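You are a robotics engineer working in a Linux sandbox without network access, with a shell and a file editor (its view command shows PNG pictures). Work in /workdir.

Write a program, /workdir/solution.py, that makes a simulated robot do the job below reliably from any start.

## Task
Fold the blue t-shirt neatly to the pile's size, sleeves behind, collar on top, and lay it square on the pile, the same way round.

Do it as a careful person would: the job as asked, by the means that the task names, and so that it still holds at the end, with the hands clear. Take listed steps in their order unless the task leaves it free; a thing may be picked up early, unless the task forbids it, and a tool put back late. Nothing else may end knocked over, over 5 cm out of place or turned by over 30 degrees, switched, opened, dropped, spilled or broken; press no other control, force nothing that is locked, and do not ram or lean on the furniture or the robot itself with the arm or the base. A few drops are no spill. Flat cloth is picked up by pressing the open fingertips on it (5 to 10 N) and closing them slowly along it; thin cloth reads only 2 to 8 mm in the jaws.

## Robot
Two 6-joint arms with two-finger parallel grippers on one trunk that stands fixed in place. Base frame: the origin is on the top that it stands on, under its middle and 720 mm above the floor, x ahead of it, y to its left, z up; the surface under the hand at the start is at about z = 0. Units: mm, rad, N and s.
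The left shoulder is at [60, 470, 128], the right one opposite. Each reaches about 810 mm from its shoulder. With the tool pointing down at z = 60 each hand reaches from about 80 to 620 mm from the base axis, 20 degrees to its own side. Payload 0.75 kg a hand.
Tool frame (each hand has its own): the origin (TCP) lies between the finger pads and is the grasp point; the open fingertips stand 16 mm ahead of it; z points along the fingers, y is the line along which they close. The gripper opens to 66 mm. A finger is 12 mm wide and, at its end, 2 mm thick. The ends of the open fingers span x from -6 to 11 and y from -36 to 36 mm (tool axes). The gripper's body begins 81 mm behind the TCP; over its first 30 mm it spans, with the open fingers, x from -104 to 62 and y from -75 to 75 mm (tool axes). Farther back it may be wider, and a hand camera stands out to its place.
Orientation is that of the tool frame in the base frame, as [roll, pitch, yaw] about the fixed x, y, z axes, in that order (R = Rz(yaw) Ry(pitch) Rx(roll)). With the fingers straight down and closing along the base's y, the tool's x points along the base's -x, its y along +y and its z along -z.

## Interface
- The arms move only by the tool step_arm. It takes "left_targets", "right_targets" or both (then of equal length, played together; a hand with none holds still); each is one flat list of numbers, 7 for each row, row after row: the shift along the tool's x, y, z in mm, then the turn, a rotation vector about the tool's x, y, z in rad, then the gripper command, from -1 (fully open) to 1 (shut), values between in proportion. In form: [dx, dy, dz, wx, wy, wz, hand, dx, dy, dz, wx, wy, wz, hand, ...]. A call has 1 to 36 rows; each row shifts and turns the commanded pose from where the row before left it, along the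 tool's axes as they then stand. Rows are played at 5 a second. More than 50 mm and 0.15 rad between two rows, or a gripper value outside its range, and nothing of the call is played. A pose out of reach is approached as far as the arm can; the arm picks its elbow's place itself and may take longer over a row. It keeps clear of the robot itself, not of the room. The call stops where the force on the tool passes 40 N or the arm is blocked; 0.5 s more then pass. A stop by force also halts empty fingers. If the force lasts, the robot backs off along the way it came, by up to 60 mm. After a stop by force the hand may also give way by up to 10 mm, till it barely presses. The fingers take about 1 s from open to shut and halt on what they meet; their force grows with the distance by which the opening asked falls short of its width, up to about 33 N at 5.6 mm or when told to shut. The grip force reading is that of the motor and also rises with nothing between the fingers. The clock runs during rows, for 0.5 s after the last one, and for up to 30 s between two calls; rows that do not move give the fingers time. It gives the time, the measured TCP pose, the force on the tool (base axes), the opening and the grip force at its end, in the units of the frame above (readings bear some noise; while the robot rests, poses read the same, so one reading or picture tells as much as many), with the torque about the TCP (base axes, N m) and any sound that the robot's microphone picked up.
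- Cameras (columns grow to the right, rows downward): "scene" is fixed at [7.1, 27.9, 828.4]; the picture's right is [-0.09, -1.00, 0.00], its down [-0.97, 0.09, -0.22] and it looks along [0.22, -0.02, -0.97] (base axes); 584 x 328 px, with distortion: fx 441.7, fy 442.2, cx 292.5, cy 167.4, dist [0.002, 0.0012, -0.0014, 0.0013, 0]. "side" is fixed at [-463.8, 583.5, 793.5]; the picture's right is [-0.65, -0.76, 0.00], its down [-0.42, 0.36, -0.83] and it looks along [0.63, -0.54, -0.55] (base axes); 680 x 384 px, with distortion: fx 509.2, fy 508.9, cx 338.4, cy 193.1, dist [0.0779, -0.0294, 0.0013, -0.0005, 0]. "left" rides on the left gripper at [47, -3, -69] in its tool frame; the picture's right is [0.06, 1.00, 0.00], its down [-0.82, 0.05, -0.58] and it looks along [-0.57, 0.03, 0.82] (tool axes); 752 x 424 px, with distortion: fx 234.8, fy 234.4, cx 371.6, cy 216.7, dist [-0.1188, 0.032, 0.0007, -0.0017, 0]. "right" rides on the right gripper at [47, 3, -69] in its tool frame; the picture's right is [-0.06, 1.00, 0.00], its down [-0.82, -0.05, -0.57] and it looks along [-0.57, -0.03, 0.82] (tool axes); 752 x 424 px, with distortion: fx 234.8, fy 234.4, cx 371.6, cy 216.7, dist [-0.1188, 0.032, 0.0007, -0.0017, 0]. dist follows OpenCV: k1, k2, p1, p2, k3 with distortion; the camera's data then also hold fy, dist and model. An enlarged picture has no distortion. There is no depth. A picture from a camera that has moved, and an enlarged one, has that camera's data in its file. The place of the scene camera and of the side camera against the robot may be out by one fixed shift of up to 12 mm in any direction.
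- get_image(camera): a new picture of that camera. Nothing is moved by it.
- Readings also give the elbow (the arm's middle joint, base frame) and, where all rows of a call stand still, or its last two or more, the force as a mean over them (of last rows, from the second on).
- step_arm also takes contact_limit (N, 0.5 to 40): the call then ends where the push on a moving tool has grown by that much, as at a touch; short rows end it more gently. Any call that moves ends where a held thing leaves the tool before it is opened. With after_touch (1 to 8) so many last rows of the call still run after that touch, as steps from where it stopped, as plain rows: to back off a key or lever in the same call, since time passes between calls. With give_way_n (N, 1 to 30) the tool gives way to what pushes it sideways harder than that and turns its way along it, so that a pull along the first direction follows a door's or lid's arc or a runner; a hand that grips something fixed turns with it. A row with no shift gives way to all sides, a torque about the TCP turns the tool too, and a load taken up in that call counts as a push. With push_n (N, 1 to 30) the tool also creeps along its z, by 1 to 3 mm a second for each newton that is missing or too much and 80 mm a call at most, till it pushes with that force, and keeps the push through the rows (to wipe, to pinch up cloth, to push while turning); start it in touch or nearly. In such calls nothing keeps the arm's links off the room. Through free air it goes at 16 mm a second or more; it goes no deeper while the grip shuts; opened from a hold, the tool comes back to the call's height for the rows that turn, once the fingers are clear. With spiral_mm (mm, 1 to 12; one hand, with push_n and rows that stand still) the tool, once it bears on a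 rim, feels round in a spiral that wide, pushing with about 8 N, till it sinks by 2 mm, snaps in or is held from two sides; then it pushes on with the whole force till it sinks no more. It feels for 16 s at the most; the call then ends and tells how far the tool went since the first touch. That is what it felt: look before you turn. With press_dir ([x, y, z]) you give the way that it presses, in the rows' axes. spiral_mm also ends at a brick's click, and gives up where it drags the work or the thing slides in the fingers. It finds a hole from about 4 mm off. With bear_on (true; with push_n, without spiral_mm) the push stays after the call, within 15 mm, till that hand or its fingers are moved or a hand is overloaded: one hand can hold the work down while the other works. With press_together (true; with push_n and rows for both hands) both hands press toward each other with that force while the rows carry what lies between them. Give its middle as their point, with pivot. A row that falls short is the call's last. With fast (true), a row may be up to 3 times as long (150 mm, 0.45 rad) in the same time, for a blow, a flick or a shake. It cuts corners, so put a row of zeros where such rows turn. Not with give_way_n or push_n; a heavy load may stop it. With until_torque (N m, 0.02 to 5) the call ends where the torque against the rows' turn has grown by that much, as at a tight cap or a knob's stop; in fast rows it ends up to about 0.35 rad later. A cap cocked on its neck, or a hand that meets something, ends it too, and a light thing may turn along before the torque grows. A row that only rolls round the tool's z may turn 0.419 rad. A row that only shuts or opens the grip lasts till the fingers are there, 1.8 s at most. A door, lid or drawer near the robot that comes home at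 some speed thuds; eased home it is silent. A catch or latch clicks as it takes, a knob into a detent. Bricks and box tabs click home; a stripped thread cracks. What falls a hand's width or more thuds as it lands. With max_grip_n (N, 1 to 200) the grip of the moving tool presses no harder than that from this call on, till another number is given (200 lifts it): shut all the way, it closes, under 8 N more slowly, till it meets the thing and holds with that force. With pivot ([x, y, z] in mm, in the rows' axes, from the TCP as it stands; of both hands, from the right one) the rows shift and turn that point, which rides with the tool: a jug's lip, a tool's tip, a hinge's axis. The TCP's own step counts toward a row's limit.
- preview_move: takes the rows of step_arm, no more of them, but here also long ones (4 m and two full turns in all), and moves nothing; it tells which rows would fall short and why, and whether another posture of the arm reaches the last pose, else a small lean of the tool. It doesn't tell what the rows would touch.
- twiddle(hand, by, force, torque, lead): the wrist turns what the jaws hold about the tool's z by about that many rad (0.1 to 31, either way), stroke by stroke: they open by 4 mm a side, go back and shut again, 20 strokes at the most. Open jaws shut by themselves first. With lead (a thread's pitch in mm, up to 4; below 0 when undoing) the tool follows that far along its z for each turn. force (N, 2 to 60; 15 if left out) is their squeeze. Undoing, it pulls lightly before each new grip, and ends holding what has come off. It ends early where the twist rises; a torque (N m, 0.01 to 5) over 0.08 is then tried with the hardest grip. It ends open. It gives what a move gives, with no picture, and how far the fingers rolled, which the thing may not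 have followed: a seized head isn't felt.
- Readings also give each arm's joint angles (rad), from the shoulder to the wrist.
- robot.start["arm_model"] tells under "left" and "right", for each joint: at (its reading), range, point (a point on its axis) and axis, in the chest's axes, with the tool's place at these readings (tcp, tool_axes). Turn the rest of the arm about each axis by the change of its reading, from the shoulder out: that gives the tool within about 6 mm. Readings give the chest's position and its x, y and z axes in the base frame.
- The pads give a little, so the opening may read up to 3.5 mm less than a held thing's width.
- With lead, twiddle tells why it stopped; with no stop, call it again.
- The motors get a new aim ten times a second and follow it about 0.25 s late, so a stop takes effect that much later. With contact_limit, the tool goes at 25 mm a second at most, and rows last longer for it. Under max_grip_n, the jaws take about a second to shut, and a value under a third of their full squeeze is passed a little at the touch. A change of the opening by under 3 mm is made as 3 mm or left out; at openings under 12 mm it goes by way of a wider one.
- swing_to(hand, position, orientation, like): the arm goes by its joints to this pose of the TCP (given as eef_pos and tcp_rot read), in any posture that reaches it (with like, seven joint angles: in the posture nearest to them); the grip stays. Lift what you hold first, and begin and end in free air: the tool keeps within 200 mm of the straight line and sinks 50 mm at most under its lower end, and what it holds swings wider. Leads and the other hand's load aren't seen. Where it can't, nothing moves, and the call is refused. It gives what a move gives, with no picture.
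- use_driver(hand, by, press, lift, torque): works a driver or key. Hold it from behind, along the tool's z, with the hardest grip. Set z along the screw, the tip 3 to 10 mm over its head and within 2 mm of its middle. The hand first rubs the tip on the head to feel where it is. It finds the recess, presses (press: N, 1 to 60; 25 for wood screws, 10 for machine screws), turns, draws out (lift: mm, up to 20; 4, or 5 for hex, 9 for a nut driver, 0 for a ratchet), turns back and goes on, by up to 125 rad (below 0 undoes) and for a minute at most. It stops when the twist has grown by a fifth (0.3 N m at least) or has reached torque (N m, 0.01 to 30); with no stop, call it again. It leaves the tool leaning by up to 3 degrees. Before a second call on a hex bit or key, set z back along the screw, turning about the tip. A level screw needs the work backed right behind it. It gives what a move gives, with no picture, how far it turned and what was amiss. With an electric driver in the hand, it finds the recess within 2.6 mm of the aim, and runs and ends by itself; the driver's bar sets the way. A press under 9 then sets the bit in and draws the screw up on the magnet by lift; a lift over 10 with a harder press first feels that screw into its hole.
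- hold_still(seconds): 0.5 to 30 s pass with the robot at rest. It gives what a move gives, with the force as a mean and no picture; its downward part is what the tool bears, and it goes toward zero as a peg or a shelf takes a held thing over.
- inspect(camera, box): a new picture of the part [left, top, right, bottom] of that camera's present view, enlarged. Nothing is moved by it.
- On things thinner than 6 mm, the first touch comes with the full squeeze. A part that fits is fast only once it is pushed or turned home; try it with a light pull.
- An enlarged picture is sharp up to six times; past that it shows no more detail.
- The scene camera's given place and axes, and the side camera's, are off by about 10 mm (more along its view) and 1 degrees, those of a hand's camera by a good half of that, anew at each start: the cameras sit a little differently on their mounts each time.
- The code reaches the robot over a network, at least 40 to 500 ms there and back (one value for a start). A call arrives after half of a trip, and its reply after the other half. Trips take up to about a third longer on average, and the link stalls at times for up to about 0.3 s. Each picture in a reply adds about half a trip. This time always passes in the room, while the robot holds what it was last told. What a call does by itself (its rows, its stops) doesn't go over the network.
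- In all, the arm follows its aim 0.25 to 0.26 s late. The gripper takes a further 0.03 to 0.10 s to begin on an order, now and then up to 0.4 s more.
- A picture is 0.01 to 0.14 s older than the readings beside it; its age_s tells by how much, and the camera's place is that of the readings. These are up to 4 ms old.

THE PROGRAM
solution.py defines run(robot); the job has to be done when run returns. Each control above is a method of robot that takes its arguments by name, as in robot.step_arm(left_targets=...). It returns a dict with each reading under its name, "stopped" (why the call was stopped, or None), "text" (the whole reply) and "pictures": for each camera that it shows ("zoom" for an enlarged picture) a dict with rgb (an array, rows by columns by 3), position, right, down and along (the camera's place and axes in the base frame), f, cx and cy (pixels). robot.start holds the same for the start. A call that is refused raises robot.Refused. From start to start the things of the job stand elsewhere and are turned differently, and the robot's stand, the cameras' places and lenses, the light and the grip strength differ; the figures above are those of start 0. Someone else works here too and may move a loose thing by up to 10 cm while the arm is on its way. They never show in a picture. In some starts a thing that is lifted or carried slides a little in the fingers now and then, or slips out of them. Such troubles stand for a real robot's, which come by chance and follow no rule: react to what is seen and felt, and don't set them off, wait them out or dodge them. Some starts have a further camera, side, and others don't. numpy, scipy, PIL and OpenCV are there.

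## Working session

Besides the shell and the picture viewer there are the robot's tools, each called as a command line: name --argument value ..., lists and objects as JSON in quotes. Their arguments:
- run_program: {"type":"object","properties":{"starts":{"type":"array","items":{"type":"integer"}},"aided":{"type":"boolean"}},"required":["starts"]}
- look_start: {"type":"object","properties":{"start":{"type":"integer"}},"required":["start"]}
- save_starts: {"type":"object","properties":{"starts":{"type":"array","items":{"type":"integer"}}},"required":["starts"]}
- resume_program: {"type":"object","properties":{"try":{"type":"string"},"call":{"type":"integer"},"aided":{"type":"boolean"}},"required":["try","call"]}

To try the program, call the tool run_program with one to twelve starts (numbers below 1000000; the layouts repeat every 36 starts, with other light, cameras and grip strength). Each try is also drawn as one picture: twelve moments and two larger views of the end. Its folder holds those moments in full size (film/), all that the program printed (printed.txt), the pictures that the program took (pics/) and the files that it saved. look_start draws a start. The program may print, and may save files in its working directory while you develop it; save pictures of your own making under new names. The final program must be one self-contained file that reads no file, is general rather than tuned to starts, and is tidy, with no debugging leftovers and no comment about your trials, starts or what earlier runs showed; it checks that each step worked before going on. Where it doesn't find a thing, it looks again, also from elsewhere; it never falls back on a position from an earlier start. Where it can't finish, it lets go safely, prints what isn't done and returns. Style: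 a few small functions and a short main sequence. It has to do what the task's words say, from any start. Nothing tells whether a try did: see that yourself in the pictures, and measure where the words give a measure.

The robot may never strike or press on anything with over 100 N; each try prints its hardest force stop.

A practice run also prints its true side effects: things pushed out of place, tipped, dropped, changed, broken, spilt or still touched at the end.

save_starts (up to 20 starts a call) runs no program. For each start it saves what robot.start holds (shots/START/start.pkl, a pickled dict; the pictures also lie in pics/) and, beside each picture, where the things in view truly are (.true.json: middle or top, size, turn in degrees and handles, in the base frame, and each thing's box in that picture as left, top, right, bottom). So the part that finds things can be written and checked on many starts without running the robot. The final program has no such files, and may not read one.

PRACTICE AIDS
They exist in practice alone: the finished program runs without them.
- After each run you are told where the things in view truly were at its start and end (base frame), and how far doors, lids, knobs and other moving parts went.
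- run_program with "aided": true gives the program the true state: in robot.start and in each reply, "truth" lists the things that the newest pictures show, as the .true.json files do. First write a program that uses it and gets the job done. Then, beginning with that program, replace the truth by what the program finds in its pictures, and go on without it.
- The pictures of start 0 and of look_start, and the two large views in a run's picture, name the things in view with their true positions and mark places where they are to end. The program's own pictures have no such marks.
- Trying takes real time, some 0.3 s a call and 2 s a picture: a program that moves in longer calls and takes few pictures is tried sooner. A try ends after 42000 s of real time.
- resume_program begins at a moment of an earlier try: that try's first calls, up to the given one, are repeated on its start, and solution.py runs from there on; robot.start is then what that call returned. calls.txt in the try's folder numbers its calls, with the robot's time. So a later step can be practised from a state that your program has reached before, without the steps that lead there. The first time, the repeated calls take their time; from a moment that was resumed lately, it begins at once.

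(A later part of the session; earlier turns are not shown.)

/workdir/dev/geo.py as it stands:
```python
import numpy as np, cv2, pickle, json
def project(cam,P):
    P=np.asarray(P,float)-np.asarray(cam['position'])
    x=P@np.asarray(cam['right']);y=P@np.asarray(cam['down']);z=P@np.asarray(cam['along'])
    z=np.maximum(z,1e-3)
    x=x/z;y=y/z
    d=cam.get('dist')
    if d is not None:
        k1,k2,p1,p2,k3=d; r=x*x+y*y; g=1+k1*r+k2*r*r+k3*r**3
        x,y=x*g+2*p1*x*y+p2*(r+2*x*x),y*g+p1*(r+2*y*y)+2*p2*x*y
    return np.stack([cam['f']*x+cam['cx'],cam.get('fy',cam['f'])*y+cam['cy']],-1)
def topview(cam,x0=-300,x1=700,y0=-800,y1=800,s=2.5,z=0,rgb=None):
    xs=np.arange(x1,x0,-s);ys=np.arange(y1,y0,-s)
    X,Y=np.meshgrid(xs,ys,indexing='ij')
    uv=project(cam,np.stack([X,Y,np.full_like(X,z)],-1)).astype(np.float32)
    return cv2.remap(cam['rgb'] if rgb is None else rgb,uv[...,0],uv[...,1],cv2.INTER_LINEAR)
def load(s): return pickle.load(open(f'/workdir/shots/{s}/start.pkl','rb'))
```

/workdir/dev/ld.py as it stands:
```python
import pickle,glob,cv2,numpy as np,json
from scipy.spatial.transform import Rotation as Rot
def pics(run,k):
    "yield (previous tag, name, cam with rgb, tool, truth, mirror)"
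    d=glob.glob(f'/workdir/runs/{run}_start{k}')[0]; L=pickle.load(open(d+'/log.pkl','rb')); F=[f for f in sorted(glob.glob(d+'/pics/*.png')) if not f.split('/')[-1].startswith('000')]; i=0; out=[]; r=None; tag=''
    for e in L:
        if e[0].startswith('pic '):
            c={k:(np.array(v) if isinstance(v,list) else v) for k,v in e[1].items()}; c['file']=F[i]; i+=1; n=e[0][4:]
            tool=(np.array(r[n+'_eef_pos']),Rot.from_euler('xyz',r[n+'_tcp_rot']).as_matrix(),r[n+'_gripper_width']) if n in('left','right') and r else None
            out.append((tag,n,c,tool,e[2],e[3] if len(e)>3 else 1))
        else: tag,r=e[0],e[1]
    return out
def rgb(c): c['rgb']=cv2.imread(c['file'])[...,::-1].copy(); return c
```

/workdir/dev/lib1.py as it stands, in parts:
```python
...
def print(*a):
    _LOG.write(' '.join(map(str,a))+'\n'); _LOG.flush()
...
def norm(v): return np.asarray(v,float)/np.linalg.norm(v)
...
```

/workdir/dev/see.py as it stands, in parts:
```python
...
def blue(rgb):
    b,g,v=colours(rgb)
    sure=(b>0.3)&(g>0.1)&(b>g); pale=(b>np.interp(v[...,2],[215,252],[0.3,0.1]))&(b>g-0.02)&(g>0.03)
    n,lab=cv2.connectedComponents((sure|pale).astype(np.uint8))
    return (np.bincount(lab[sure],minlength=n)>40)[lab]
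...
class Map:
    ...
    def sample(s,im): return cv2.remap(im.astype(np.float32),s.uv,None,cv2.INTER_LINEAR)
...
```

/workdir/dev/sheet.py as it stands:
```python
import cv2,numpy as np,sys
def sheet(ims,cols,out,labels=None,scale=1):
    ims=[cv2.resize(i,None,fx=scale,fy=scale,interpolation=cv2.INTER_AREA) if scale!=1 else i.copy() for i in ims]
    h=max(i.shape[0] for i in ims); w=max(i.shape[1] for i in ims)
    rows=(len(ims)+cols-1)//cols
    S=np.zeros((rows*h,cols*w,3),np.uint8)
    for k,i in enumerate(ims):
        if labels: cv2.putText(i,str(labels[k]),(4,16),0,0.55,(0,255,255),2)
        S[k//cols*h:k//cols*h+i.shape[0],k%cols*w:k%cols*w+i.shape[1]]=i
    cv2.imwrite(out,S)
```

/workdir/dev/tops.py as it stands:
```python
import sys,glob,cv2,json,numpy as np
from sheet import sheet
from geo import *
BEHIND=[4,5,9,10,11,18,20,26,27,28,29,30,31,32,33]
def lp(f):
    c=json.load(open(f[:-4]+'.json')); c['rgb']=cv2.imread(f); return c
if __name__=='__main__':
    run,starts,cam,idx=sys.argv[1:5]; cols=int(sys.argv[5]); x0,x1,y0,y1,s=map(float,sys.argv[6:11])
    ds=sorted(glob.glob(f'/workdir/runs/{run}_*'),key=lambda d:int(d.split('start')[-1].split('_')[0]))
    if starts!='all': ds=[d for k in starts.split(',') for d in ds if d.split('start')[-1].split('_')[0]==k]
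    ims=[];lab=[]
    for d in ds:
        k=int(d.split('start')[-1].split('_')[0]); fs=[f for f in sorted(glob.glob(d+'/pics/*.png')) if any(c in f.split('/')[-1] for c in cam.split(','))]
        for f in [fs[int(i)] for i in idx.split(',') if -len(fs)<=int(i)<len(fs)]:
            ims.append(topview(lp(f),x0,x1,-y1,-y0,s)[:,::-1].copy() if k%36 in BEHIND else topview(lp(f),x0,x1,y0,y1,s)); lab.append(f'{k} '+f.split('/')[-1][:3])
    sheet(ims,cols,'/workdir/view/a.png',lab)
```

run_program --starts '[0,2,3,8,7,17,4,9,20,26,10,31]' --aided true

```text
start 0: the program ran to its end; ended at 126 s after 86 calls; force stops 0; side effects: none; picture: runs/012_start0/film.png
truly, at the start (base frame, mm): blue t-shirt middle [229.0, 65.0, 25.0], its own corners (two of the hem, then the upper outer ends) [[196.0, 89.0, 2.0], [222.0, 31.0, 39.0], [220.0, -44.0, 18.0], [208.0, 180.0, 1.0]], the middle of its top edge [329.0, -20.0, 5.0], 23% lying open; folded t-shirt middle [280.0, -223.0, 31.0], turned -78.0 degrees; folded t-shirt middle [290.0, -211.0, 10.0], turned -81.0 degrees
truly, at the end (base frame, mm): blue t-shirt middle [272.0, -244.0, 50.0], its own corners (two of the hem, then the upper outer ends) [[317.0, -146.0, 56.0], [335.0, -325.0, 10.0], [364.0, -250.0, 45.0], [350.0, -203.0, 53.0]], the middle of its top edge [407.0, -234.0, 32.0], 34% lying open; folded t-shirt middle [280.0, -223.0, 31.0], turned -78.0 degrees; folded t-shirt middle [290.0, -211.0, 10.0], turned -81.0 degrees

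start 2: the program ran to its end; ended at 152 s after 80 calls; force stops 0; side effects: none; picture: runs/012_start2/film.png
truly, at the start (base frame, mm): blue t-shirt middle [245.0, 20.0, 25.0], its own corners (two of the hem, then the upper outer ends) [[205.0, 24.0, 2.0], [257.0, -13.0, 39.0], [294.0, -79.0, 18.0], [169.0, 108.0, 1.0]], the middle of its top edge [375.0, -3.0, 5.0], 22% lying open; folded t-shirt middle [219.0, -260.0, 31.0], turned -80.0 degrees; folded t-shirt middle [230.0, -248.0, 10.0], turned -83.0 degrees
truly, at the end (base frame, mm): blue t-shirt middle [211.0, -262.0, 48.0], its own corners (two of the hem, then the upper outer ends) [[278.0, -153.0, 46.0], [279.0, -370.0, 2.0], [328.0, -343.0, 22.0], [283.0, -250.0, 43.0]], the middle of its top edge [325.0, -206.0, 43.0], 37% lying open; folded t-shirt middle [219.0, -260.0, 31.0], turned -80.0 degrees; folded t-shirt middle [230.0, -248.0, 10.0], turned -83.0 degrees

start 3: the program ran to its end; ended at 127 s after 80 calls; force stops 0; side effects: stamped tee is still touched; picture: runs/012_start3/film.png
truly, at the start (base frame, mm): blue t-shirt middle [216.0, 14.0, 25.0], its own corners (two of the hem, then the upper outer ends) [[185.0, 40.0, 2.0], [207.0, -20.0, 39.0], [200.0, -94.0, 18.0], [203.0, 130.0, 1.0]], the middle of its top edge [310.0, -77.0, 5.0], 22% lying open; folded t-shirt middle [188.0, -274.0, 31.0], turned -100.0 degrees; folded t-shirt middle [198.0, -277.0, 10.0], turned -103.0 degrees
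truly, at the end (base frame, mm): blue t-shirt middle [178.0, -283.0, 51.0], its own corners (two of the hem, then the upper outer ends) [[259.0, -237.0, 46.0], [157.0, -397.0, 2.0], [249.0, -315.0, 53.0], [282.0, -315.0, 43.0]], the middle of its top edge [303.0, -316.0, 29.0], 34% lying open; folded t-shirt middle [188.0, -274.0, 31.0], turned -100.0 degrees; folded t-shirt middle [198.0, -277.0, 10.0], turned -103.0 degrees

start 8: the program ran to its end; ended at 121 s after 80 calls; force stops 0; side effects: none; picture: runs/012_start8/film.png
truly, at the start (base frame, mm): blue t-shirt middle [259.0, 81.0, 25.0], its own corners (two of the hem, then the upper outer ends) [[220.0, 91.0, 2.0], [266.0, 47.0, 39.0], [295.0, -22.0, 18.0], [194.0, 179.0, 1.0]], the middle of its top edge [385.0, 43.0, 5.0], 23% lying open; folded t-shirt middle [224.0, -260.0, 31.0], turned -60.0 degrees; folded t-shirt middle [229.0, -255.0, 10.0], turned -62.0 degrees
truly, at the end (base frame, mm): blue t-shirt middle [214.0, -267.0, 54.0], its own corners (two of the hem, then the upper outer ends) [[223.0, -191.0, 47.0], [319.0, -352.0, 9.0], [190.0, -236.0, 50.0], [249.0, -133.0, 34.0]], the middle of its top edge [374.0, -275.0, 36.0], 34% lying open; folded t-shirt middle [224.0, -260.0, 31.0], turned -60.0 degrees; folded t-shirt middle [229.0, -255.0, 10.0], turned -62.0 degrees

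start 7: the program ran to its end; ended at 124 s after 80 calls; force stops 0; side effects: stamped tee is still touched; picture: runs/012_start7/film.png
truly, at the start (base frame, mm): blue t-shirt middle [247.0, 34.0, 25.0], its own corners (two of the hem, then the upper outer ends) [[206.0, 35.0, 2.0], [260.0, 2.0, 39.0], [302.0, -60.0, 18.0], [164.0, 117.0, 1.0]], the middle of its top edge [377.0, 22.0, 5.0], 22% lying open; folded t-shirt middle [250.0, -294.0, 31.0], turned -67.0 degrees; folded t-shirt middle [258.0, -287.0, 10.0], turned -69.0 degrees
truly, at the end (base frame, mm): blue t-shirt middle [232.0, -311.0, 50.0], its own corners (two of the hem, then the upper outer ends) [[284.0, -240.0, 47.0], [308.0, -400.0, 2.0], [329.0, -352.0, 43.0], [298.0, -301.0, 49.0]], the middle of its top edge [344.0, -239.0, 43.0], 35% lying open; folded t-shirt middle [250.0, -294.0, 31.0], turned -67.0 degrees; folded t-shirt middle [258.0, -287.0, 10.0], turned -69.0 degrees

start 17: the program ran to its end; ended at 134 s after 80 calls; force stops 0; side effects: none; picture: runs/012_start17/film.png
truly, at the start (base frame, mm): blue t-shirt middle [286.0, 87.0, 25.0], its own corners (two of the hem, then the upper outer ends) [[247.0, 96.0, 2.0], [293.0, 53.0, 39.0], [322.0, -16.0, 18.0], [221.0, 185.0, 1.0]], the middle of its top edge [412.0, 49.0, 5.0], 23% lying open; folded t-shirt middle [220.0, -252.0, 31.0], turned -56.0 degrees; folded t-shirt middle [225.0, -247.0, 10.0], turned -59.0 degrees
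truly, at the end (base frame, mm): blue t-shirt middle [223.0, -240.0, 57.0], its own corners (two of the hem, then the upper outer ends) [[247.0, -193.0, 50.0], [319.0, -313.0, 26.0], [317.0, -200.0, 42.0], [276.0, -234.0, 44.0]], the middle of its top edge [308.0, -162.0, 16.0], 33% lying open; folded t-shirt middle [220.0, -252.0, 31.0], turned -56.0 degrees; folded t-shirt middle [225.0, -247.0, 10.0], turned -59.0 degrees

start 4: the program ran to its end; ended at 127 s after 80 calls; force stops 0; side effects: none; picture: runs/012_start4/film.png
truly, at the start (base frame, mm): blue t-shirt middle [202.0, -61.0, 25.0], its own corners (two of the hem, then the upper outer ends) [[240.0, -75.0, 2.0], [199.0, -27.0, 39.0], [178.0, 46.0, 18.0], [255.0, -166.0, 1.0]], the middle of its top edge [82.0, -9.0, 5.0], 22% lying open; folded t-shirt middle [163.0, 210.0, 31.0], turned 91.0 degrees
truly, at the end (base frame, mm): blue t-shirt middle [163.0, 228.0, 50.0], its own corners (two of the hem, then the upper outer ends) [[107.0, 162.0, 46.0], [183.0, 303.0, 25.0], [76.0, 311.0, 22.0], [101.0, 224.0, 48.0]], the middle of its top edge [36.0, 201.0, 17.0], 36% lying open; folded t-shirt middle [163.0, 210.0, 31.0], turned 91.0 degrees; folded t-shirt middle [153.0, 206.0, 10.0], turned 88.0 degrees

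start 9: the program ran to its end; ended at 74 s after 45 calls; force stops 0; side effects: stamped tee is still touched; picture: runs/012_start9/film.png
truly, at the start (base frame, mm): blue t-shirt middle [189.0, -71.0, 25.0], its own corners (two of the hem, then the upper outer ends) [[225.0, -91.0, 2.0], [192.0, -36.0, 39.0], [183.0, 38.0, 18.0], [225.0, -182.0, 1.0]], the middle of its top edge [79.0, -1.0, 5.0], 23% lying open; folded t-shirt middle [170.0, 185.0, 31.0], turned 89.0 degrees; folded t-shirt middle [160.0, 183.0, 10.0], turned 87.0 degrees
truly, at the end (base frame, mm): blue t-shirt middle [260.0, -196.0, 20.0], its own corners (two of the hem, then the upper outer ends) [[211.0, -364.0, 2.0], [254.0, -382.0, 101.0], [473.0, -170.0, -33.0], [96.0, -97.0, 9.0]], the middle of its top edge [316.0, -15.0, 2.0], 68% lying open; folded t-shirt middle [160.0, 183.0, 10.0], turned 87.0 degrees; folded t-shirt middle [170.0, 185.0, 31.0], turned 89.0 degrees

start 20: the program ran to its end; ended at 85 s after 47 calls; force stops 0; side effects: stamped tee is still touched; picture: runs/012_start20/film.png
truly, at the start (base frame, mm): blue t-shirt middle [230.0, -15.0, 25.0], its own corners (two of the hem, then the upper outer ends) [[266.0, -33.0, 2.0], [231.0, 20.0, 39.0], [221.0, 94.0, 18.0], [269.0, -125.0, 1.0]], the middle of its top edge [117.0, 52.0, 5.0], 23% lying open; folded t-shirt middle [230.0, 285.0, 31.0], turned 103.0 degrees; folded t-shirt middle [220.0, 273.0, 10.0], turned 101.0 degrees
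truly, at the end (base frame, mm): blue t-shirt middle [208.0, 68.0, 45.0], its own corners (two of the hem, then the upper outer ends) [[194.0, 51.0, 43.0], [184.0, 117.0, 69.0], [233.0, -53.0, 17.0], [94.0, 2.0, 5.0]], the middle of its top edge [189.0, 48.0, 8.0], 23% lying open; folded t-shirt middle [210.0, 306.0, 31.0], turned 110.0 degrees; folded t-shirt middle [208.0, 290.0, 10.0], turned 105.0 degrees

start 26: the program ran to its end; ended at 150 s after 80 calls; force stops 0; side effects: none; picture: runs/012_start26/film.png
truly, at the start (base frame, mm): blue t-shirt middle [175.0, -92.0, 25.0], its own corners (two of the hem, then the upper outer ends) [[206.0, -119.0, 2.0], [185.0, -59.0, 39.0], [193.0, 16.0, 18.0], [186.0, -209.0, 1.0]], the middle of its top edge [82.0, 0.0, 5.0], 22% lying open; folded t-shirt middle [235.0, 181.0, 31.0], turned 83.0 degrees; folded t-shirt middle [225.0, 184.0, 10.0], turned 81.0 degrees
truly, at the end (base frame, mm): blue t-shirt middle [233.0, 186.0, 54.0], its own corners (two of the hem, then the upper outer ends) [[158.0, 131.0, 51.0], [216.0, 279.0, 46.0], [141.0, 250.0, 43.0], [172.0, 201.0, 48.0]], the middle of its top edge [106.0, 182.0, 20.0], 33% lying open; folded t-shirt middle [235.0, 181.0, 31.0], turned 83.0 degrees; folded t-shirt middle [225.0, 184.0, 10.0], turned 81.0 degrees

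start 10: the program ran to its end; ended at 127 s after 80 calls; force stops 0; side effects: none; picture: runs/012_start10/film.png
truly, at the start (base frame, mm): blue t-shirt middle [193.0, -71.0, 25.0], its own corners (two of the hem, then the upper outer ends) [[223.0, -99.0, 2.0], [204.0, -38.0, 39.0], [212.0, 36.0, 18.0], [203.0, -188.0, 1.0]], the middle of its top edge [102.0, 23.0, 5.0], 23% lying open; folded t-shirt middle [231.0, 267.0, 31.0], turned 85.0 degrees; folded t-shirt middle [221.0, 268.0, 10.0], turned 82.0 degrees
truly, at the end (base frame, mm): blue t-shirt middle [241.0, 277.0, 56.0], its own corners (two of the hem, then the upper outer ends) [[164.0, 213.0, 51.0], [174.0, 377.0, 17.0], [151.0, 336.0, 45.0], [163.0, 223.0, 61.0]], the middle of its top edge [121.0, 294.0, 43.0], 32% lying open; folded t-shirt middle [231.0, 267.0, 31.0], turned 85.0 degrees; folded t-shirt middle [221.0, 268.0, 10.0], turned 82.0 degrees

start 31: the program ran to its end; ended at 143 s after 80 calls; force stops 0; side effects: none; picture: runs/012_start31/film.png
truly, at the start (base frame, mm): blue t-shirt middle [188.0, -22.0, 25.0], its own corners (two of the hem, then the upper outer ends) [[226.0, -35.0, 2.0], [184.0, 12.0, 38.0], [162.0, 84.0, 18.0], [242.0, -126.0, 1.0]], the middle of its top edge [66.0, 28.0, 5.0], 23% lying open; folded t-shirt middle [154.0, 226.0, 31.0], turned 94.0 degrees; folded t-shirt middle [142.0, 220.0, 10.0], turned 91.0 degrees
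truly, at the end (base frame, mm): blue t-shirt middle [168.0, 232.0, 50.0], its own corners (two of the hem, then the upper outer ends) [[100.0, 124.0, 38.0], [167.0, 341.0, 2.0], [120.0, 320.0, 10.0], [85.0, 251.0, 43.0]], the middle of its top edge [42.0, 154.0, 31.0], 37% lying open; folded t-shirt middle [154.0, 226.0, 31.0], turned 94.0 degrees; folded t-shirt middle [142.0, 220.0, 10.0], turned 91.0 degrees
```

```bash
cd /workdir/dev; python3 tops.py 012 0,2,3,8,17,4,26,10,31 scene 2,3,4,5,7,8 6 -20 560 -420 480 2.9; for k in 0 2 3 8 7 17 4 9 20 26 10 31; do echo $k $(grep -E "flap off|strip \[|final|SHORT" ../runs/012_start$k/log.txt | sed 's/np.float64//g; s/\(\.[0-9]\)[0-9]*/\1/g; s/\.0//g'); done; grep total ../runs/012_start0/log.txt
```

```text
0 flap off {'N': (-19), 'F': (-31.3)} v -15.6 -18.6 strip [[-22, 409], [38, 418], [3, 75], [58, 75], [22, -8]] final [[52, 68], [33, -111], [77, -44], [73, 5], [122, -37]]
2 flap off {'N': (-14.5), 'F': (-16.1)} v 6.2 2 strip [[-36, 429], [56, 418], [-42, 79], [56, 104], [-17, 4]] SHORT final [[77, 95], [40, -119], [93, -101], [65, -1], [114, 35]]
3 flap off {'N': (-3.3), 'F': (-29.9)} v -12.4 -16.1 strip [[-9, 405], [59, 423], [-19, 71], [79, 76], [18, -7]] final [[63, 49], [-9, -127], [67, -30], [100, -24], [121, -21]]
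8 flap off {'N': (-31.8), 'F': (-129.9)} v -37.7 -40.8 strip [[-22, 388], [49, 427], [-32, 135], [-28, 55], [96, 17]] SHORT final [[34, 60], [36, -127], [-17, 38], [85, 97], [122, -88]]
7 flap off {'N': (-6.2), 'F': (-15.2)} v 2.2 21.9 strip [[-32, 422], [77, 414], [-23, 85], [54, 120], [-10, 4]] final [[52, 36], [12, -120], [50, -84], [41, -25], [108, 14]]
17 flap off {'N': (-14.5), 'F': (-25)} v 2.1 0.6 strip [[-34, 420], [42, 428], [-44, 78], [56, 99], [9, 7]] SHORT final [[55, 34], [48, -106], [109, -11], [56, -16], [123, 25]]
4 flap off {'N': (-23), 'F': (-34)} v -17.9 -12.9 strip [[25, 410], [-24, 403], [56, 83], [-22, 94], [21, -6]] final [[57, -47], [-22, 93], [85, 103], [62, 15], [127, -7]]
9
20 SHORT
26 flap off {'N': (-50), 'F': (-39)} v -22.1 -9.1 strip [[23, 413], [-28, 403], [60, 97], [-36, 93], [21, -9]] final [[70, -59], [31, 95], [102, 57], [65, 12], [128, -15]]
10 flap off {'N': (-44), 'F': (-9)} v 4 5 strip [[57, 434], [-29, 436], [64, 110], [-19, 102], [3, 23]] final [[62, -60], [66, 105], [86, 62], [64, -50], [112, 17]]
31 flap off {'N': (-18), 'F': (-93)} v -46.8 -56.8 strip [[39, 432], [-21, 376], [3, 40], [-50, 99], [85, -5]] final [[61, -98], [-21, 114], [27, 96], [67, 30], [117, -64]]
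total wall 1474 began 00:28:26
```

View /workdir/view/a.png

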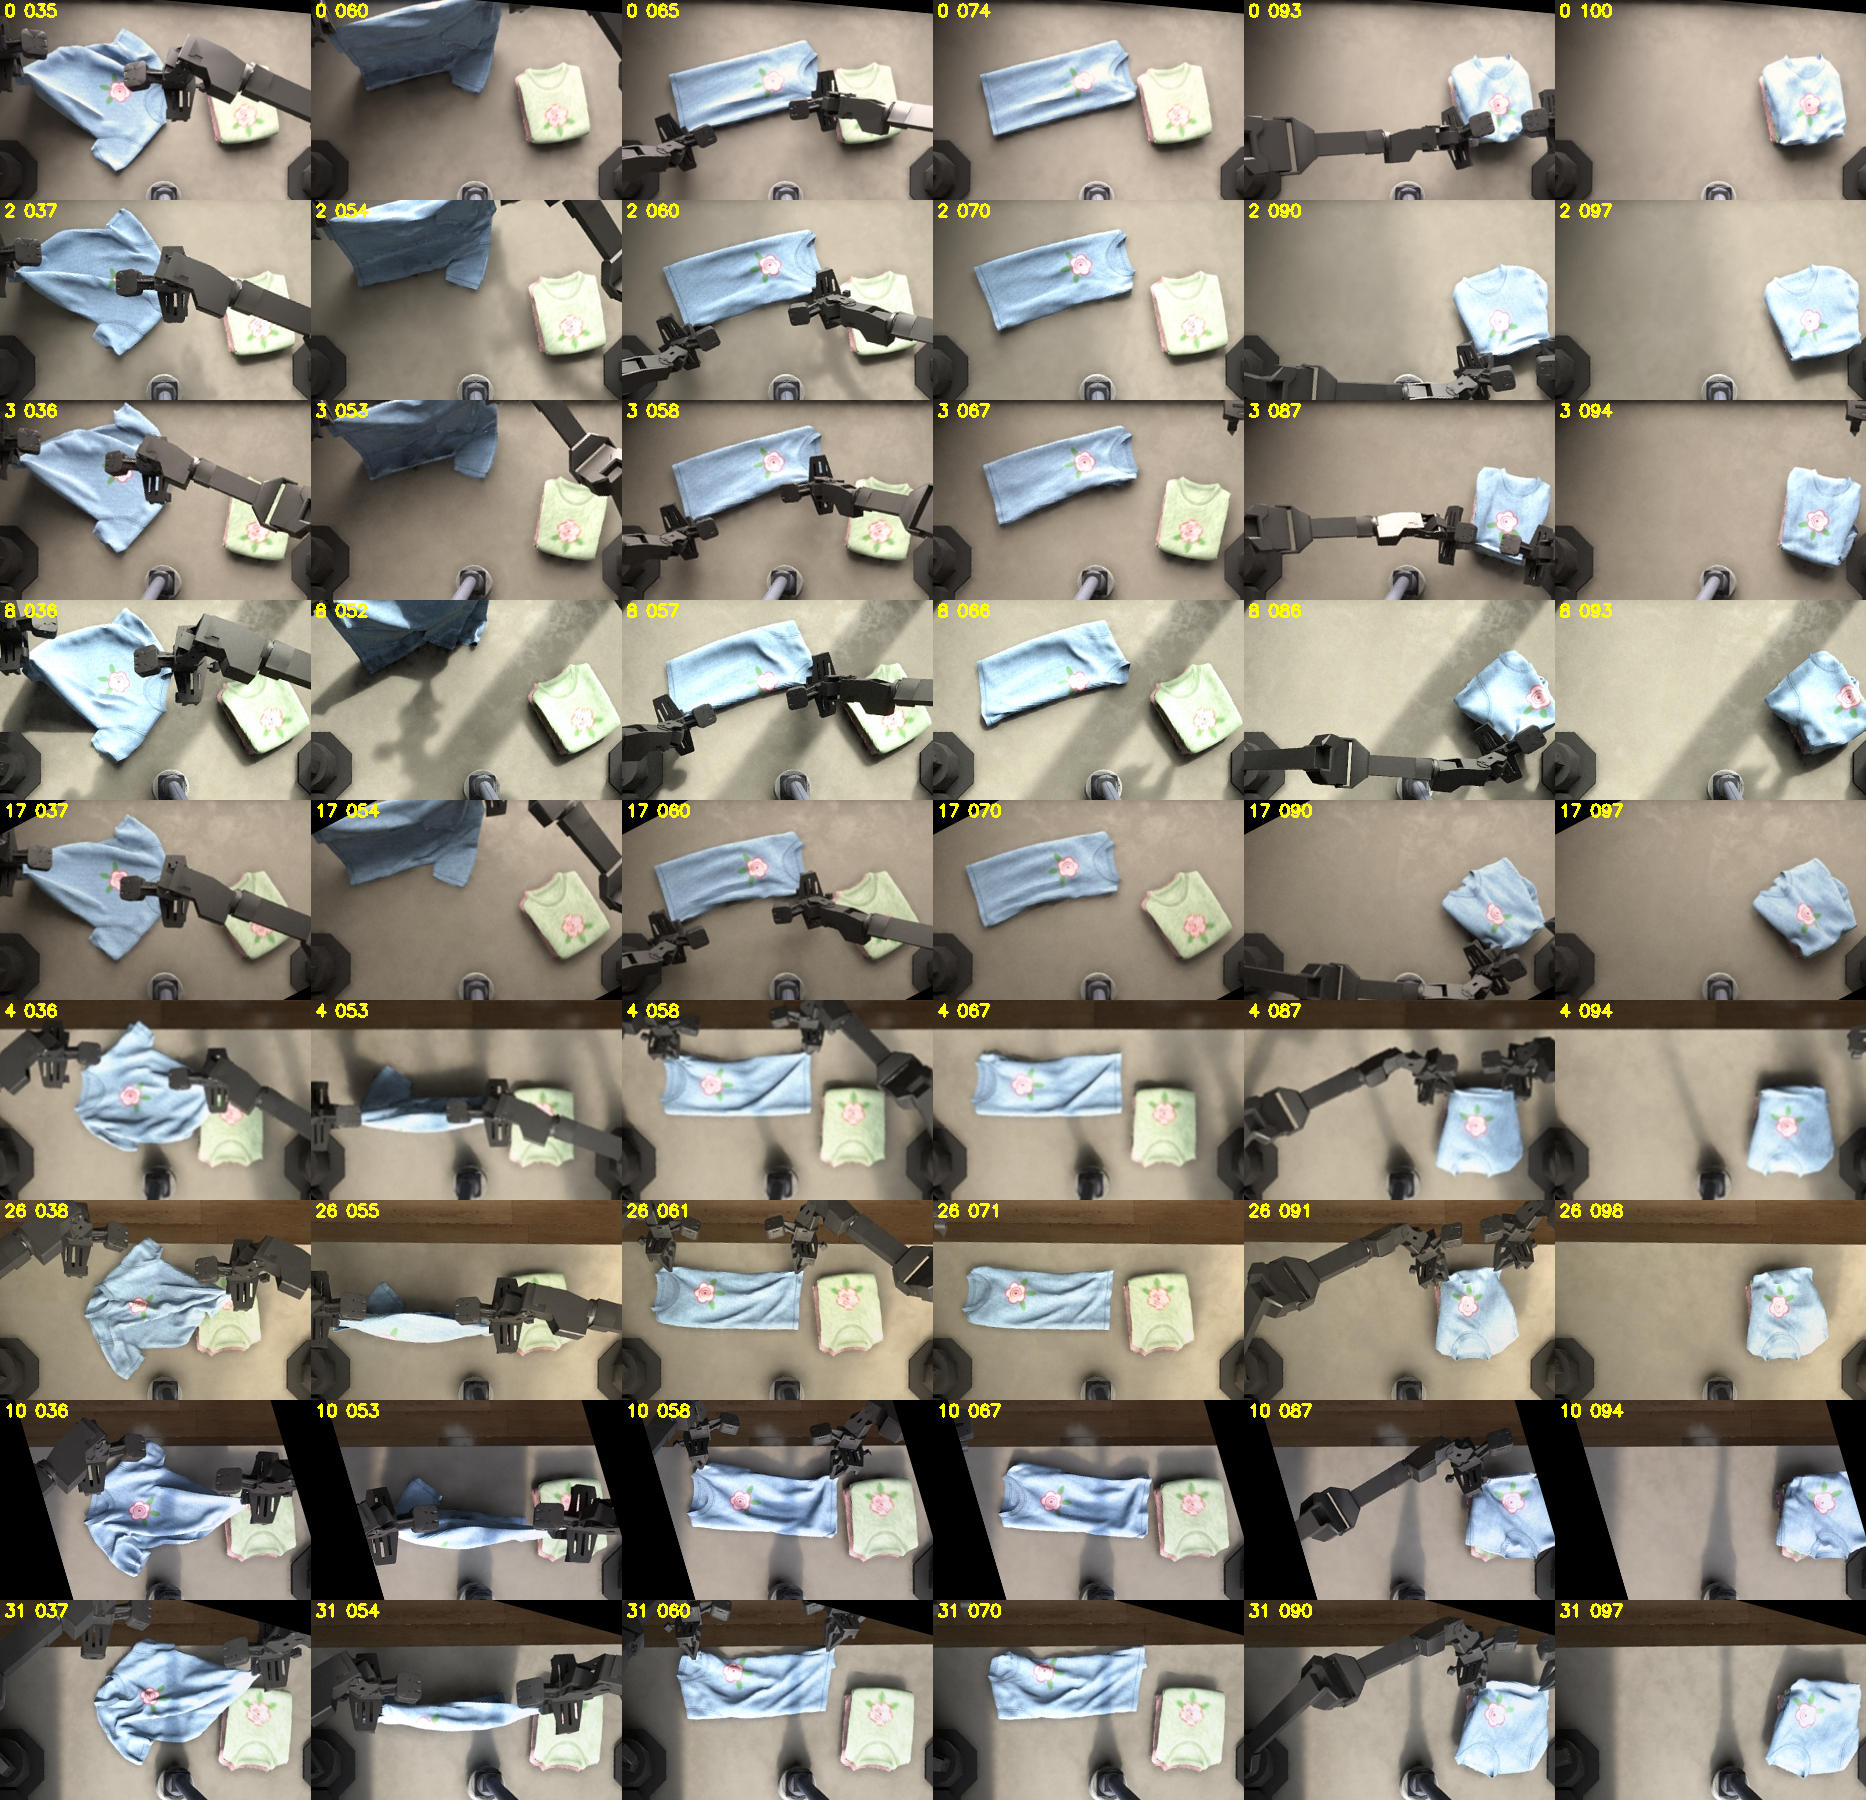

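```bash
cd /workdir/dev
python3 - <<'E'
from ld import *; from sheet import sheet
from geo import project
ims=[];lab=[]
for k in (0,3,4,26,10):
    P=[p for p in pics('012',k) if p[1]=='side' and p[0] in('lift','carry','park')]
    for tag,n,c,tool,tr,m in P[-3:]:
        im=cv2.imread(c['file']); t=[t for t in tr if 'blue' in t['name']][0]; u,v=project(c,t['centre']).astype(int); im=cv2.copyMakeBorder(im,200,200,200,200,0)
        ims.append(cv2.resize(im[max(0,v+100):v+300,max(0,u+100):u+300],(370,370),interpolation=cv2.INTER_CUBIC)); lab.append(f'{k} {tag}')
    P=[p for p in pics('012',k) if p[1] in('left','right') and p[0] in('carry','look')]
    for p in (P[-3],P[-1]): ims.append(cv2.resize(cv2.imread(p[2]['file'])[:370,190:560],(370,370))); lab.append(f'{k} {p[0]} {p[1]}')
sheet(ims,5,'../view/a.png',lab)
E
```

```text
(no output)
```

View /workdir/view/a.png

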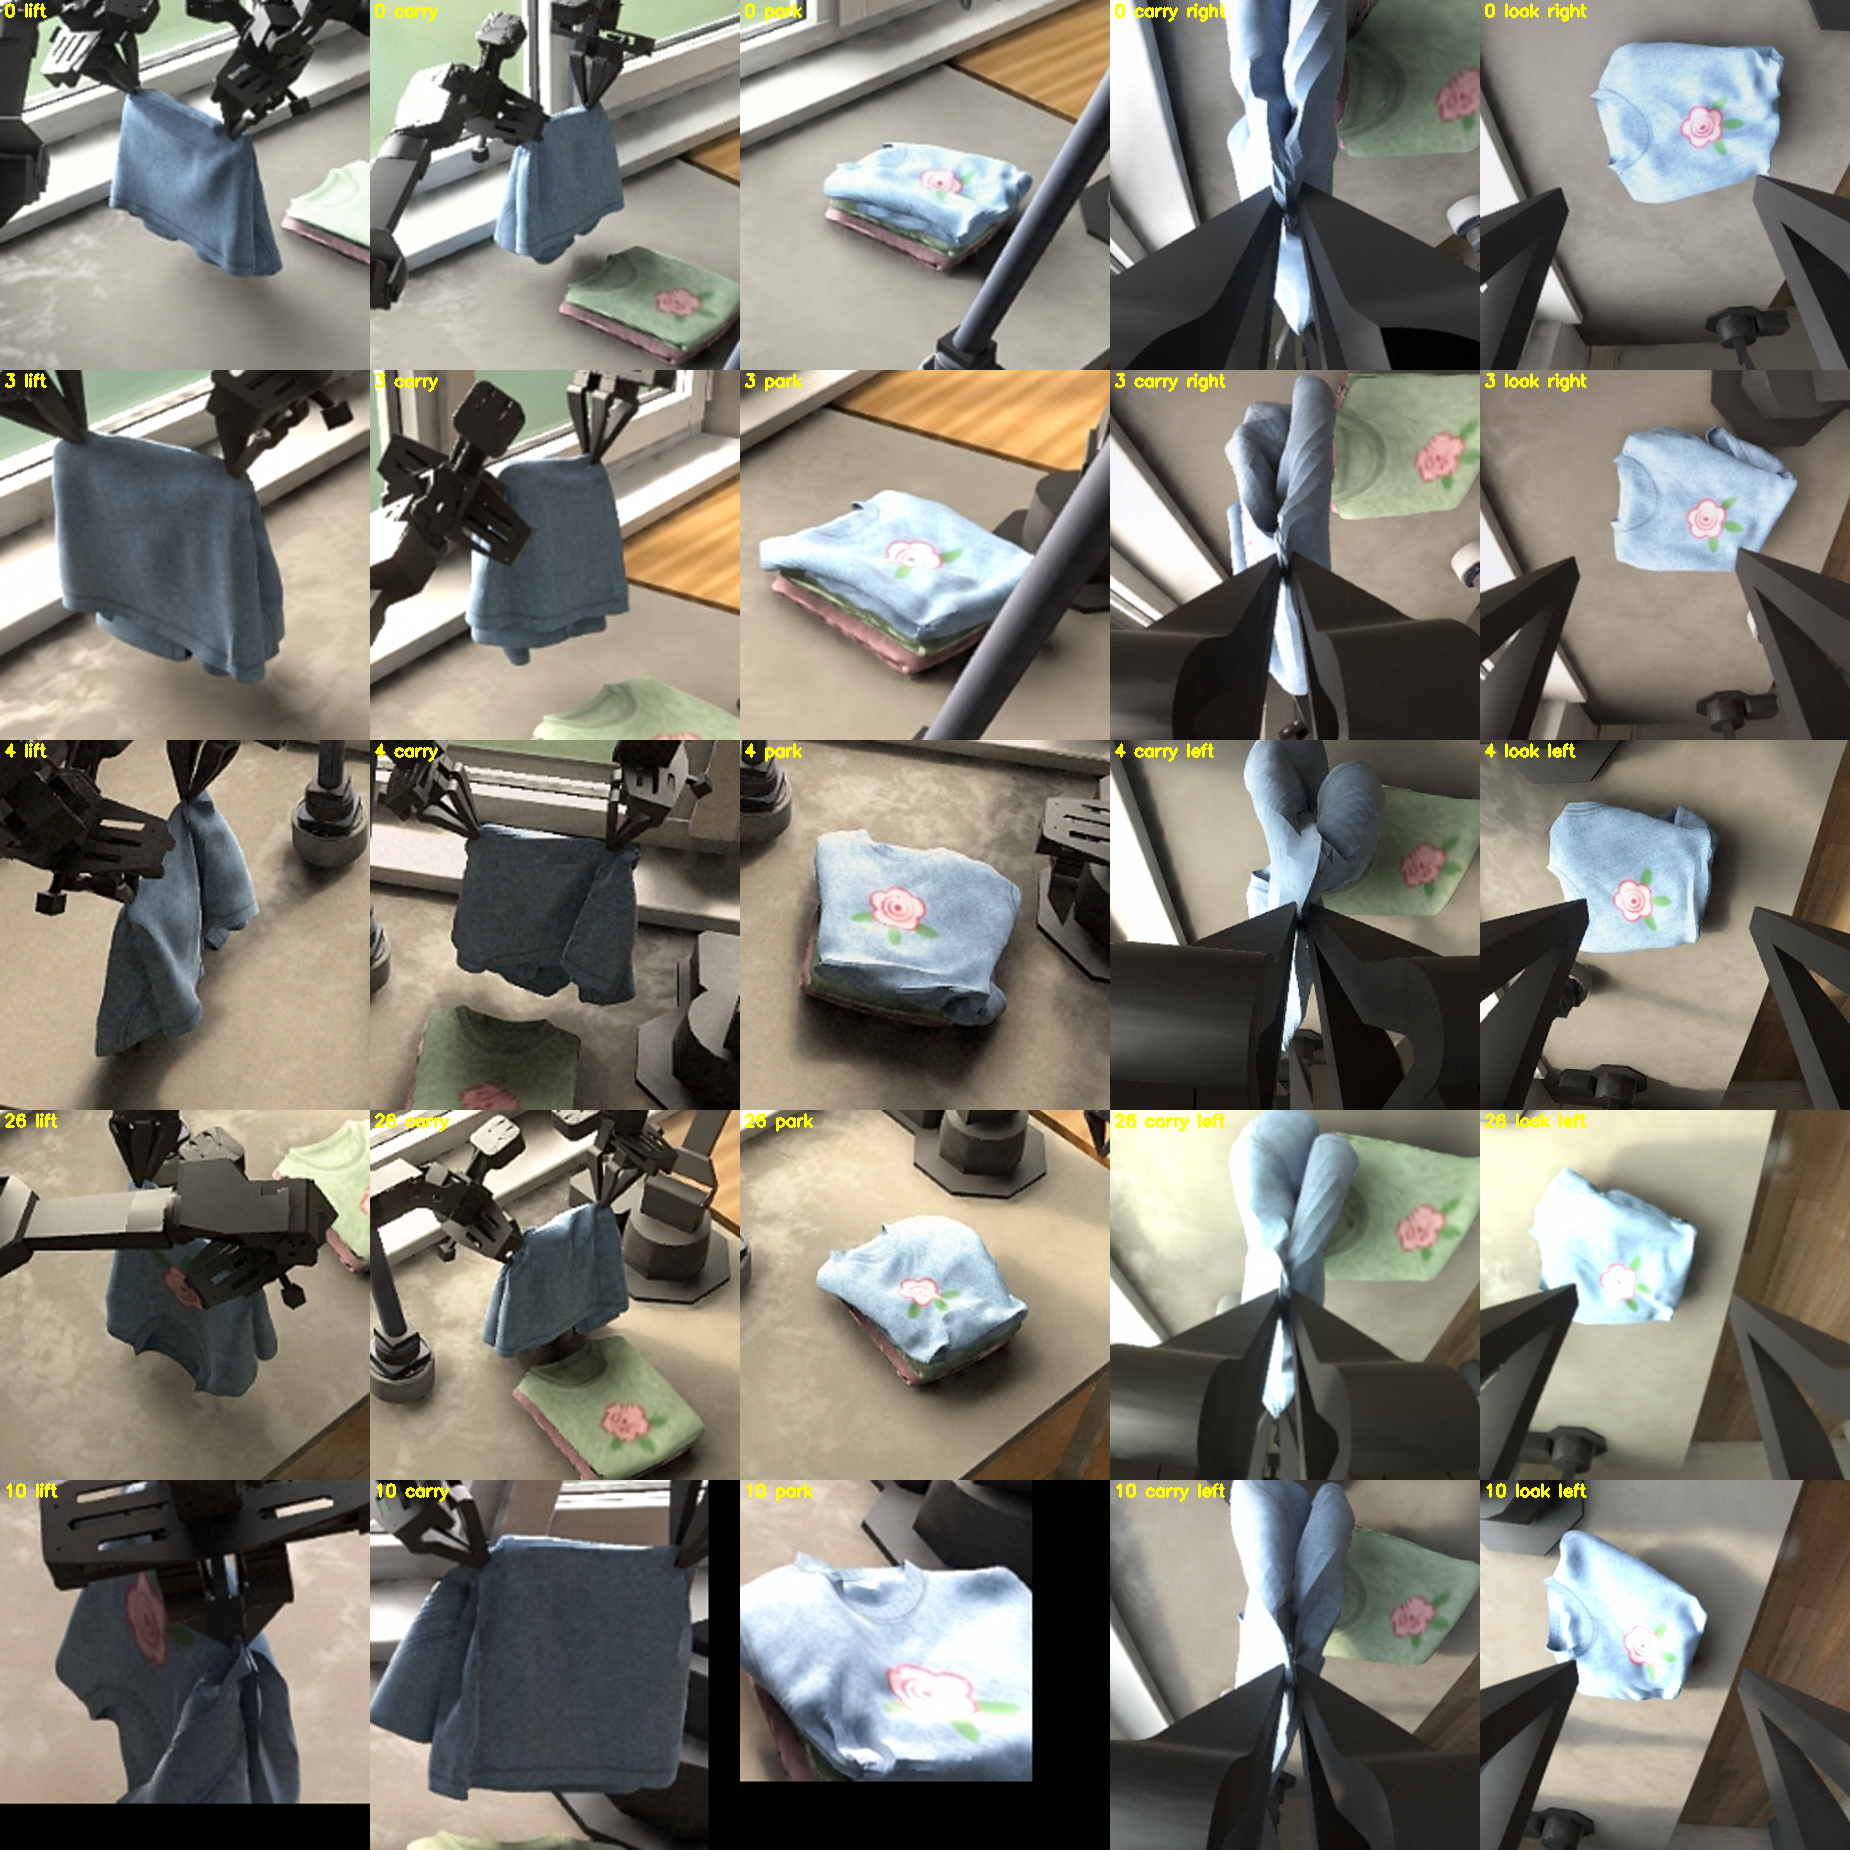

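```bash
cd /workdir/dev; python3 - <<'E'
import pickle,numpy as np
np.set_printoptions(suppress=True,precision=0,linewidth=200)
for k in (0,2,3,7,17,4,26,10):
    L=pickle.load(open(f'../runs/012_start{k}/log.pkl','rb')); tag=''; m=-1 if k in(4,26,10) else 1; seen=set(); F,N=('right','left')[::m]
    i0=max(i for i,e in enumerate(L) if e[0]=='near')-1
    for e in L[i0:]:
        if not e[0].startswith('pic'): tag,r=e[0],e[1]; continue
        if tag in('near','lift','carry','lay') and tag not in seen:
            seen.add(tag); t=[t for t in e[2] if 'blue' in t['name']][0]; a,b=np.array(r[F+'_eef_pos']),np.array(r[N+'_eef_pos']); w=(b-a)[:2]; d=np.linalg.norm(w); w/=d; c=(a+b)/2
            q=lambda p:'(%4d %4d %4d)'%((np.array(p[:2])-c[:2])@w,(np.array(p[:2])-c[:2])@(w[1],-w[0]),p[2]-c[2])
            H=sorted(t['own_corners'][:2],key=lambda p:np.array(p[:2])@w)
            print(k,tag.ljust(5),'hemF',q(H[0]),'hemN',q(H[1]),'cuffs',*map(q,t['own_corners'][2:]),'neck',q(t['neck']),'d %d w %.1f %.1f'%(d,r[F+'_gripper_width'],r[N+'_gripper_width']))
E
cat > t2.py <<'E'
from ld import *; from sheet import sheet
exec(open('see.py').read())
ims=[];lab=[]
for k in (0,2,3,7,17,4,26,10):
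    P=[p for p in pics('012',k) if p[0]=='near'][-2:]
    for tag,n,c,tool,tr,m in P:
        rgb(c); mp=Map(c,blue(c['rgb']),tool[0][:2],90,14); im=cv2.resize(mp.sample(c['rgb'][...,::-1]),None,fx=2.5,fy=2.5).astype(np.uint8)
        for s in(-22,22): cv2.circle(im,tuple(map(int,((tool[0]+tool[1]@(2,s,16))[:2]-mp.origin)/2*2.5)),4,(0,0,255),-1)
        ims.append(im); lab.append(f'{k} '+('F' if (n=='right')==(m>0) else 'N'))
sheet(ims,8,'../view/a.png',lab)
E
python3 t2.py
```

```text
0 near  hemF ( -40 -182  -60) hemN (  18 -173  -60) cuffs (  -2  160  -49) ( -58  161  -61) neck ( -20  242  -60) d 145 w 44.0 44.0
0 lift  hemF ( -85  -14 -195) hemN (  83    9 -183) cuffs ( -18   -8 -203) (  19  -11 -198) neck (  -9   42 -244) d 146 w 4.4 4.2
0 carry hemF (-100  -17 -187) hemN (  63   -1 -177) cuffs ( -36  -17 -204) (  14  -27 -191) neck ( -11   13 -240) d 146 w 4.0 4.2
0 lay   hemF (-108  139  -71) hemN (  70  155  -25) cuffs ( -41  182  -35) (   8  178  -27) neck ( -32  227  -48) d 141 w 4.0 4.2
2 near  hemF ( -64 -181  -59) hemN (  27 -195  -59) cuffs (  44  153  -55) ( -54  132  -60) neck (  22  229  -59) d 144 w 44.0 43.1
2 lift  hemF ( -57  -27 -183) hemN ( 101  -11 -207) cuffs ( -23   10 -196) (  14   -4 -186) neck (  42   16 -225) d 142 w 4.5 4.5
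2 carry hemF ( -98  -16 -195) hemN (  70   -8 -208) cuffs ( -75   -2 -213) (  -8  -24 -179) neck (  38  -12 -223) d 142 w 4.2 3.9
2 lay   hemF (-115  147  -76) hemN (  99  177  -32) cuffs ( -95  199  -56) (   3  168  -35) neck (  40  216  -36) d 142 w 3.9 3.9
3 near  hemF ( -64 -185  -59) hemN (   4 -170  -59) cuffs (  21  164  -56) ( -75  161  -58) neck ( -12  242  -59) d 146 w 43.9 43.9
3 lift  hemF ( -78  -12 -197) hemN (  73    6 -187) cuffs (  -8    8 -201) (   0   -6 -215) neck (   9   46 -245) d 143 w 4.3 5.0
3 carry hemF ( -94  -14 -189) hemN (  45   11 -171) cuffs ( -16   -9 -202) (  -8  -29 -192) neck (  13   16 -228) d 142 w 4.0 4.3
3 lay   hemF (-118  101  -74) hemN (  62  155  -29) cuffs ( -15  167  -22) (  -5  199  -32) neck (  -1  221  -45) d 143 w 4.0 4.0
7 near  hemF ( -89 -172  -59) hemN (  19 -186  -59) cuffs (  29  150  -50) ( -49  119  -52) neck (  21  231  -59) d 144 w 58.0 58.0
7 lift  hemF ( -70   -6 -177) hemN (  70   -2 -198) cuffs ( -27   10 -182) (  -1   11 -174) neck (  29   42 -234) d 147 w 6.6 5.6
7 carry hemF (-113  -13 -177) hemN (  35  -27 -189) cuffs ( -75  -17 -190) ( -20  -13 -166) neck (  20  -12 -230) d 141 w 6.3 5.3
7 lay   hemF (-111  121  -77) hemN (  47  152  -32) cuffs ( -73  157  -36) ( -14  144  -30) neck (  27  209  -36) d 136 w 6.3 5.5
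17 near  hemF ( -48 -190  -56) hemN (  27 -185  -56) cuffs (  49  156  -53) ( -50  139  -57) neck (   0  228  -56) d 143 w 58.1 58.1
17 lift  hemF (-106  -26 -189) hemN (  71   -7 -186) cuffs (  -7   -6 -214) (  19  -16 -190) neck (  52   21 -237) d 148 w 2.0 5.3
17 carry hemF (-113  -21 -184) hemN (  30  -23 -184) cuffs ( -24   -5 -217) ( -18  -22 -186) neck (   6   -9 -234) d 139 w 2.0 5.0
17 lay   hemF ( -96  139  -69) hemN (  45  135  -48) cuffs (   5  192  -56) (  -4  139  -53) neck (  44  205  -81) d 139 w 2.0 5.0
4 near  hemF ( -28 -165  -53) hemN (  20 -173  -53) cuffs (  55  153  -49) ( -22  143  -43) neck (  21  242  -53) d 145 w 43.5 43.9
4 lift  hemF ( -70  -66 -174) hemN (  67  -21 -193) cuffs ( -65  -17 -231) (   6  -17 -189) neck (  25   17 -255) d 144 w 3.4 4.1
4 carry hemF (-109  -55 -162) hemN (  40  -12 -194) cuffs ( -96  -12 -218) ( -19   -7 -186) neck (  -5   24 -253) d 140 w 3.4 3.7
4 lay   hemF ( -92   83  -52) hemN (  47  161  -31) cuffs (-102  190  -55) ( -15  166  -30) neck (   7  235  -57) d 147 w 3.4 3.7
26 near  hemF ( -28 -167  -59) hemN (  22 -176  -59) cuffs (  55  139  -60) ( -40  142  -43) neck (  14  245  -59) d 144 w 58.0 57.6
26 lift  hemF ( -62   -1 -169) hemN (  66  -26 -192) cuffs ( -21  -12 -204) (   0   13 -178) neck (   1   43 -245) d 147 w 3.8 3.5
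26 carry hemF ( -82  -24 -173) hemN (  61  -17 -191) cuffs ( -41  -25 -218) (  -6    2 -178) neck (   6   13 -251) d 144 w 3.5 3.4
26 lay   hemF ( -95  133  -31) hemN (  58  174  -27) cuffs ( -58  205  -36) ( -12  168  -31) neck (  11  234  -53) d 144 w 3.5 3.4
10 near  hemF ( -25 -200  -58) hemN (  60 -196  -58) cuffs (  62  127  -58) ( -20  133  -55) neck (   0  213  -58) d 146 w 57.9 57.9
10 lift  hemF ( -61   -9 -205) hemN (  81  -20 -209) cuffs (  -4    3 -188) (  66   -5 -177) neck ( -17   25 -218) d 148 w 3.9 4.3
10 carry hemF (-101   -4 -197) hemN (  51  -15 -205) cuffs ( -45   -2 -200) (  34    6 -177) neck ( -17   26 -225) d 146 w 3.6 4.0
10 lay   hemF (-108  171  -61) hemN (  57  167  -26) cuffs ( -64  189  -34) (  46  167  -16) neck ( -19  217  -36) d 144 w 3.6 4.0
```

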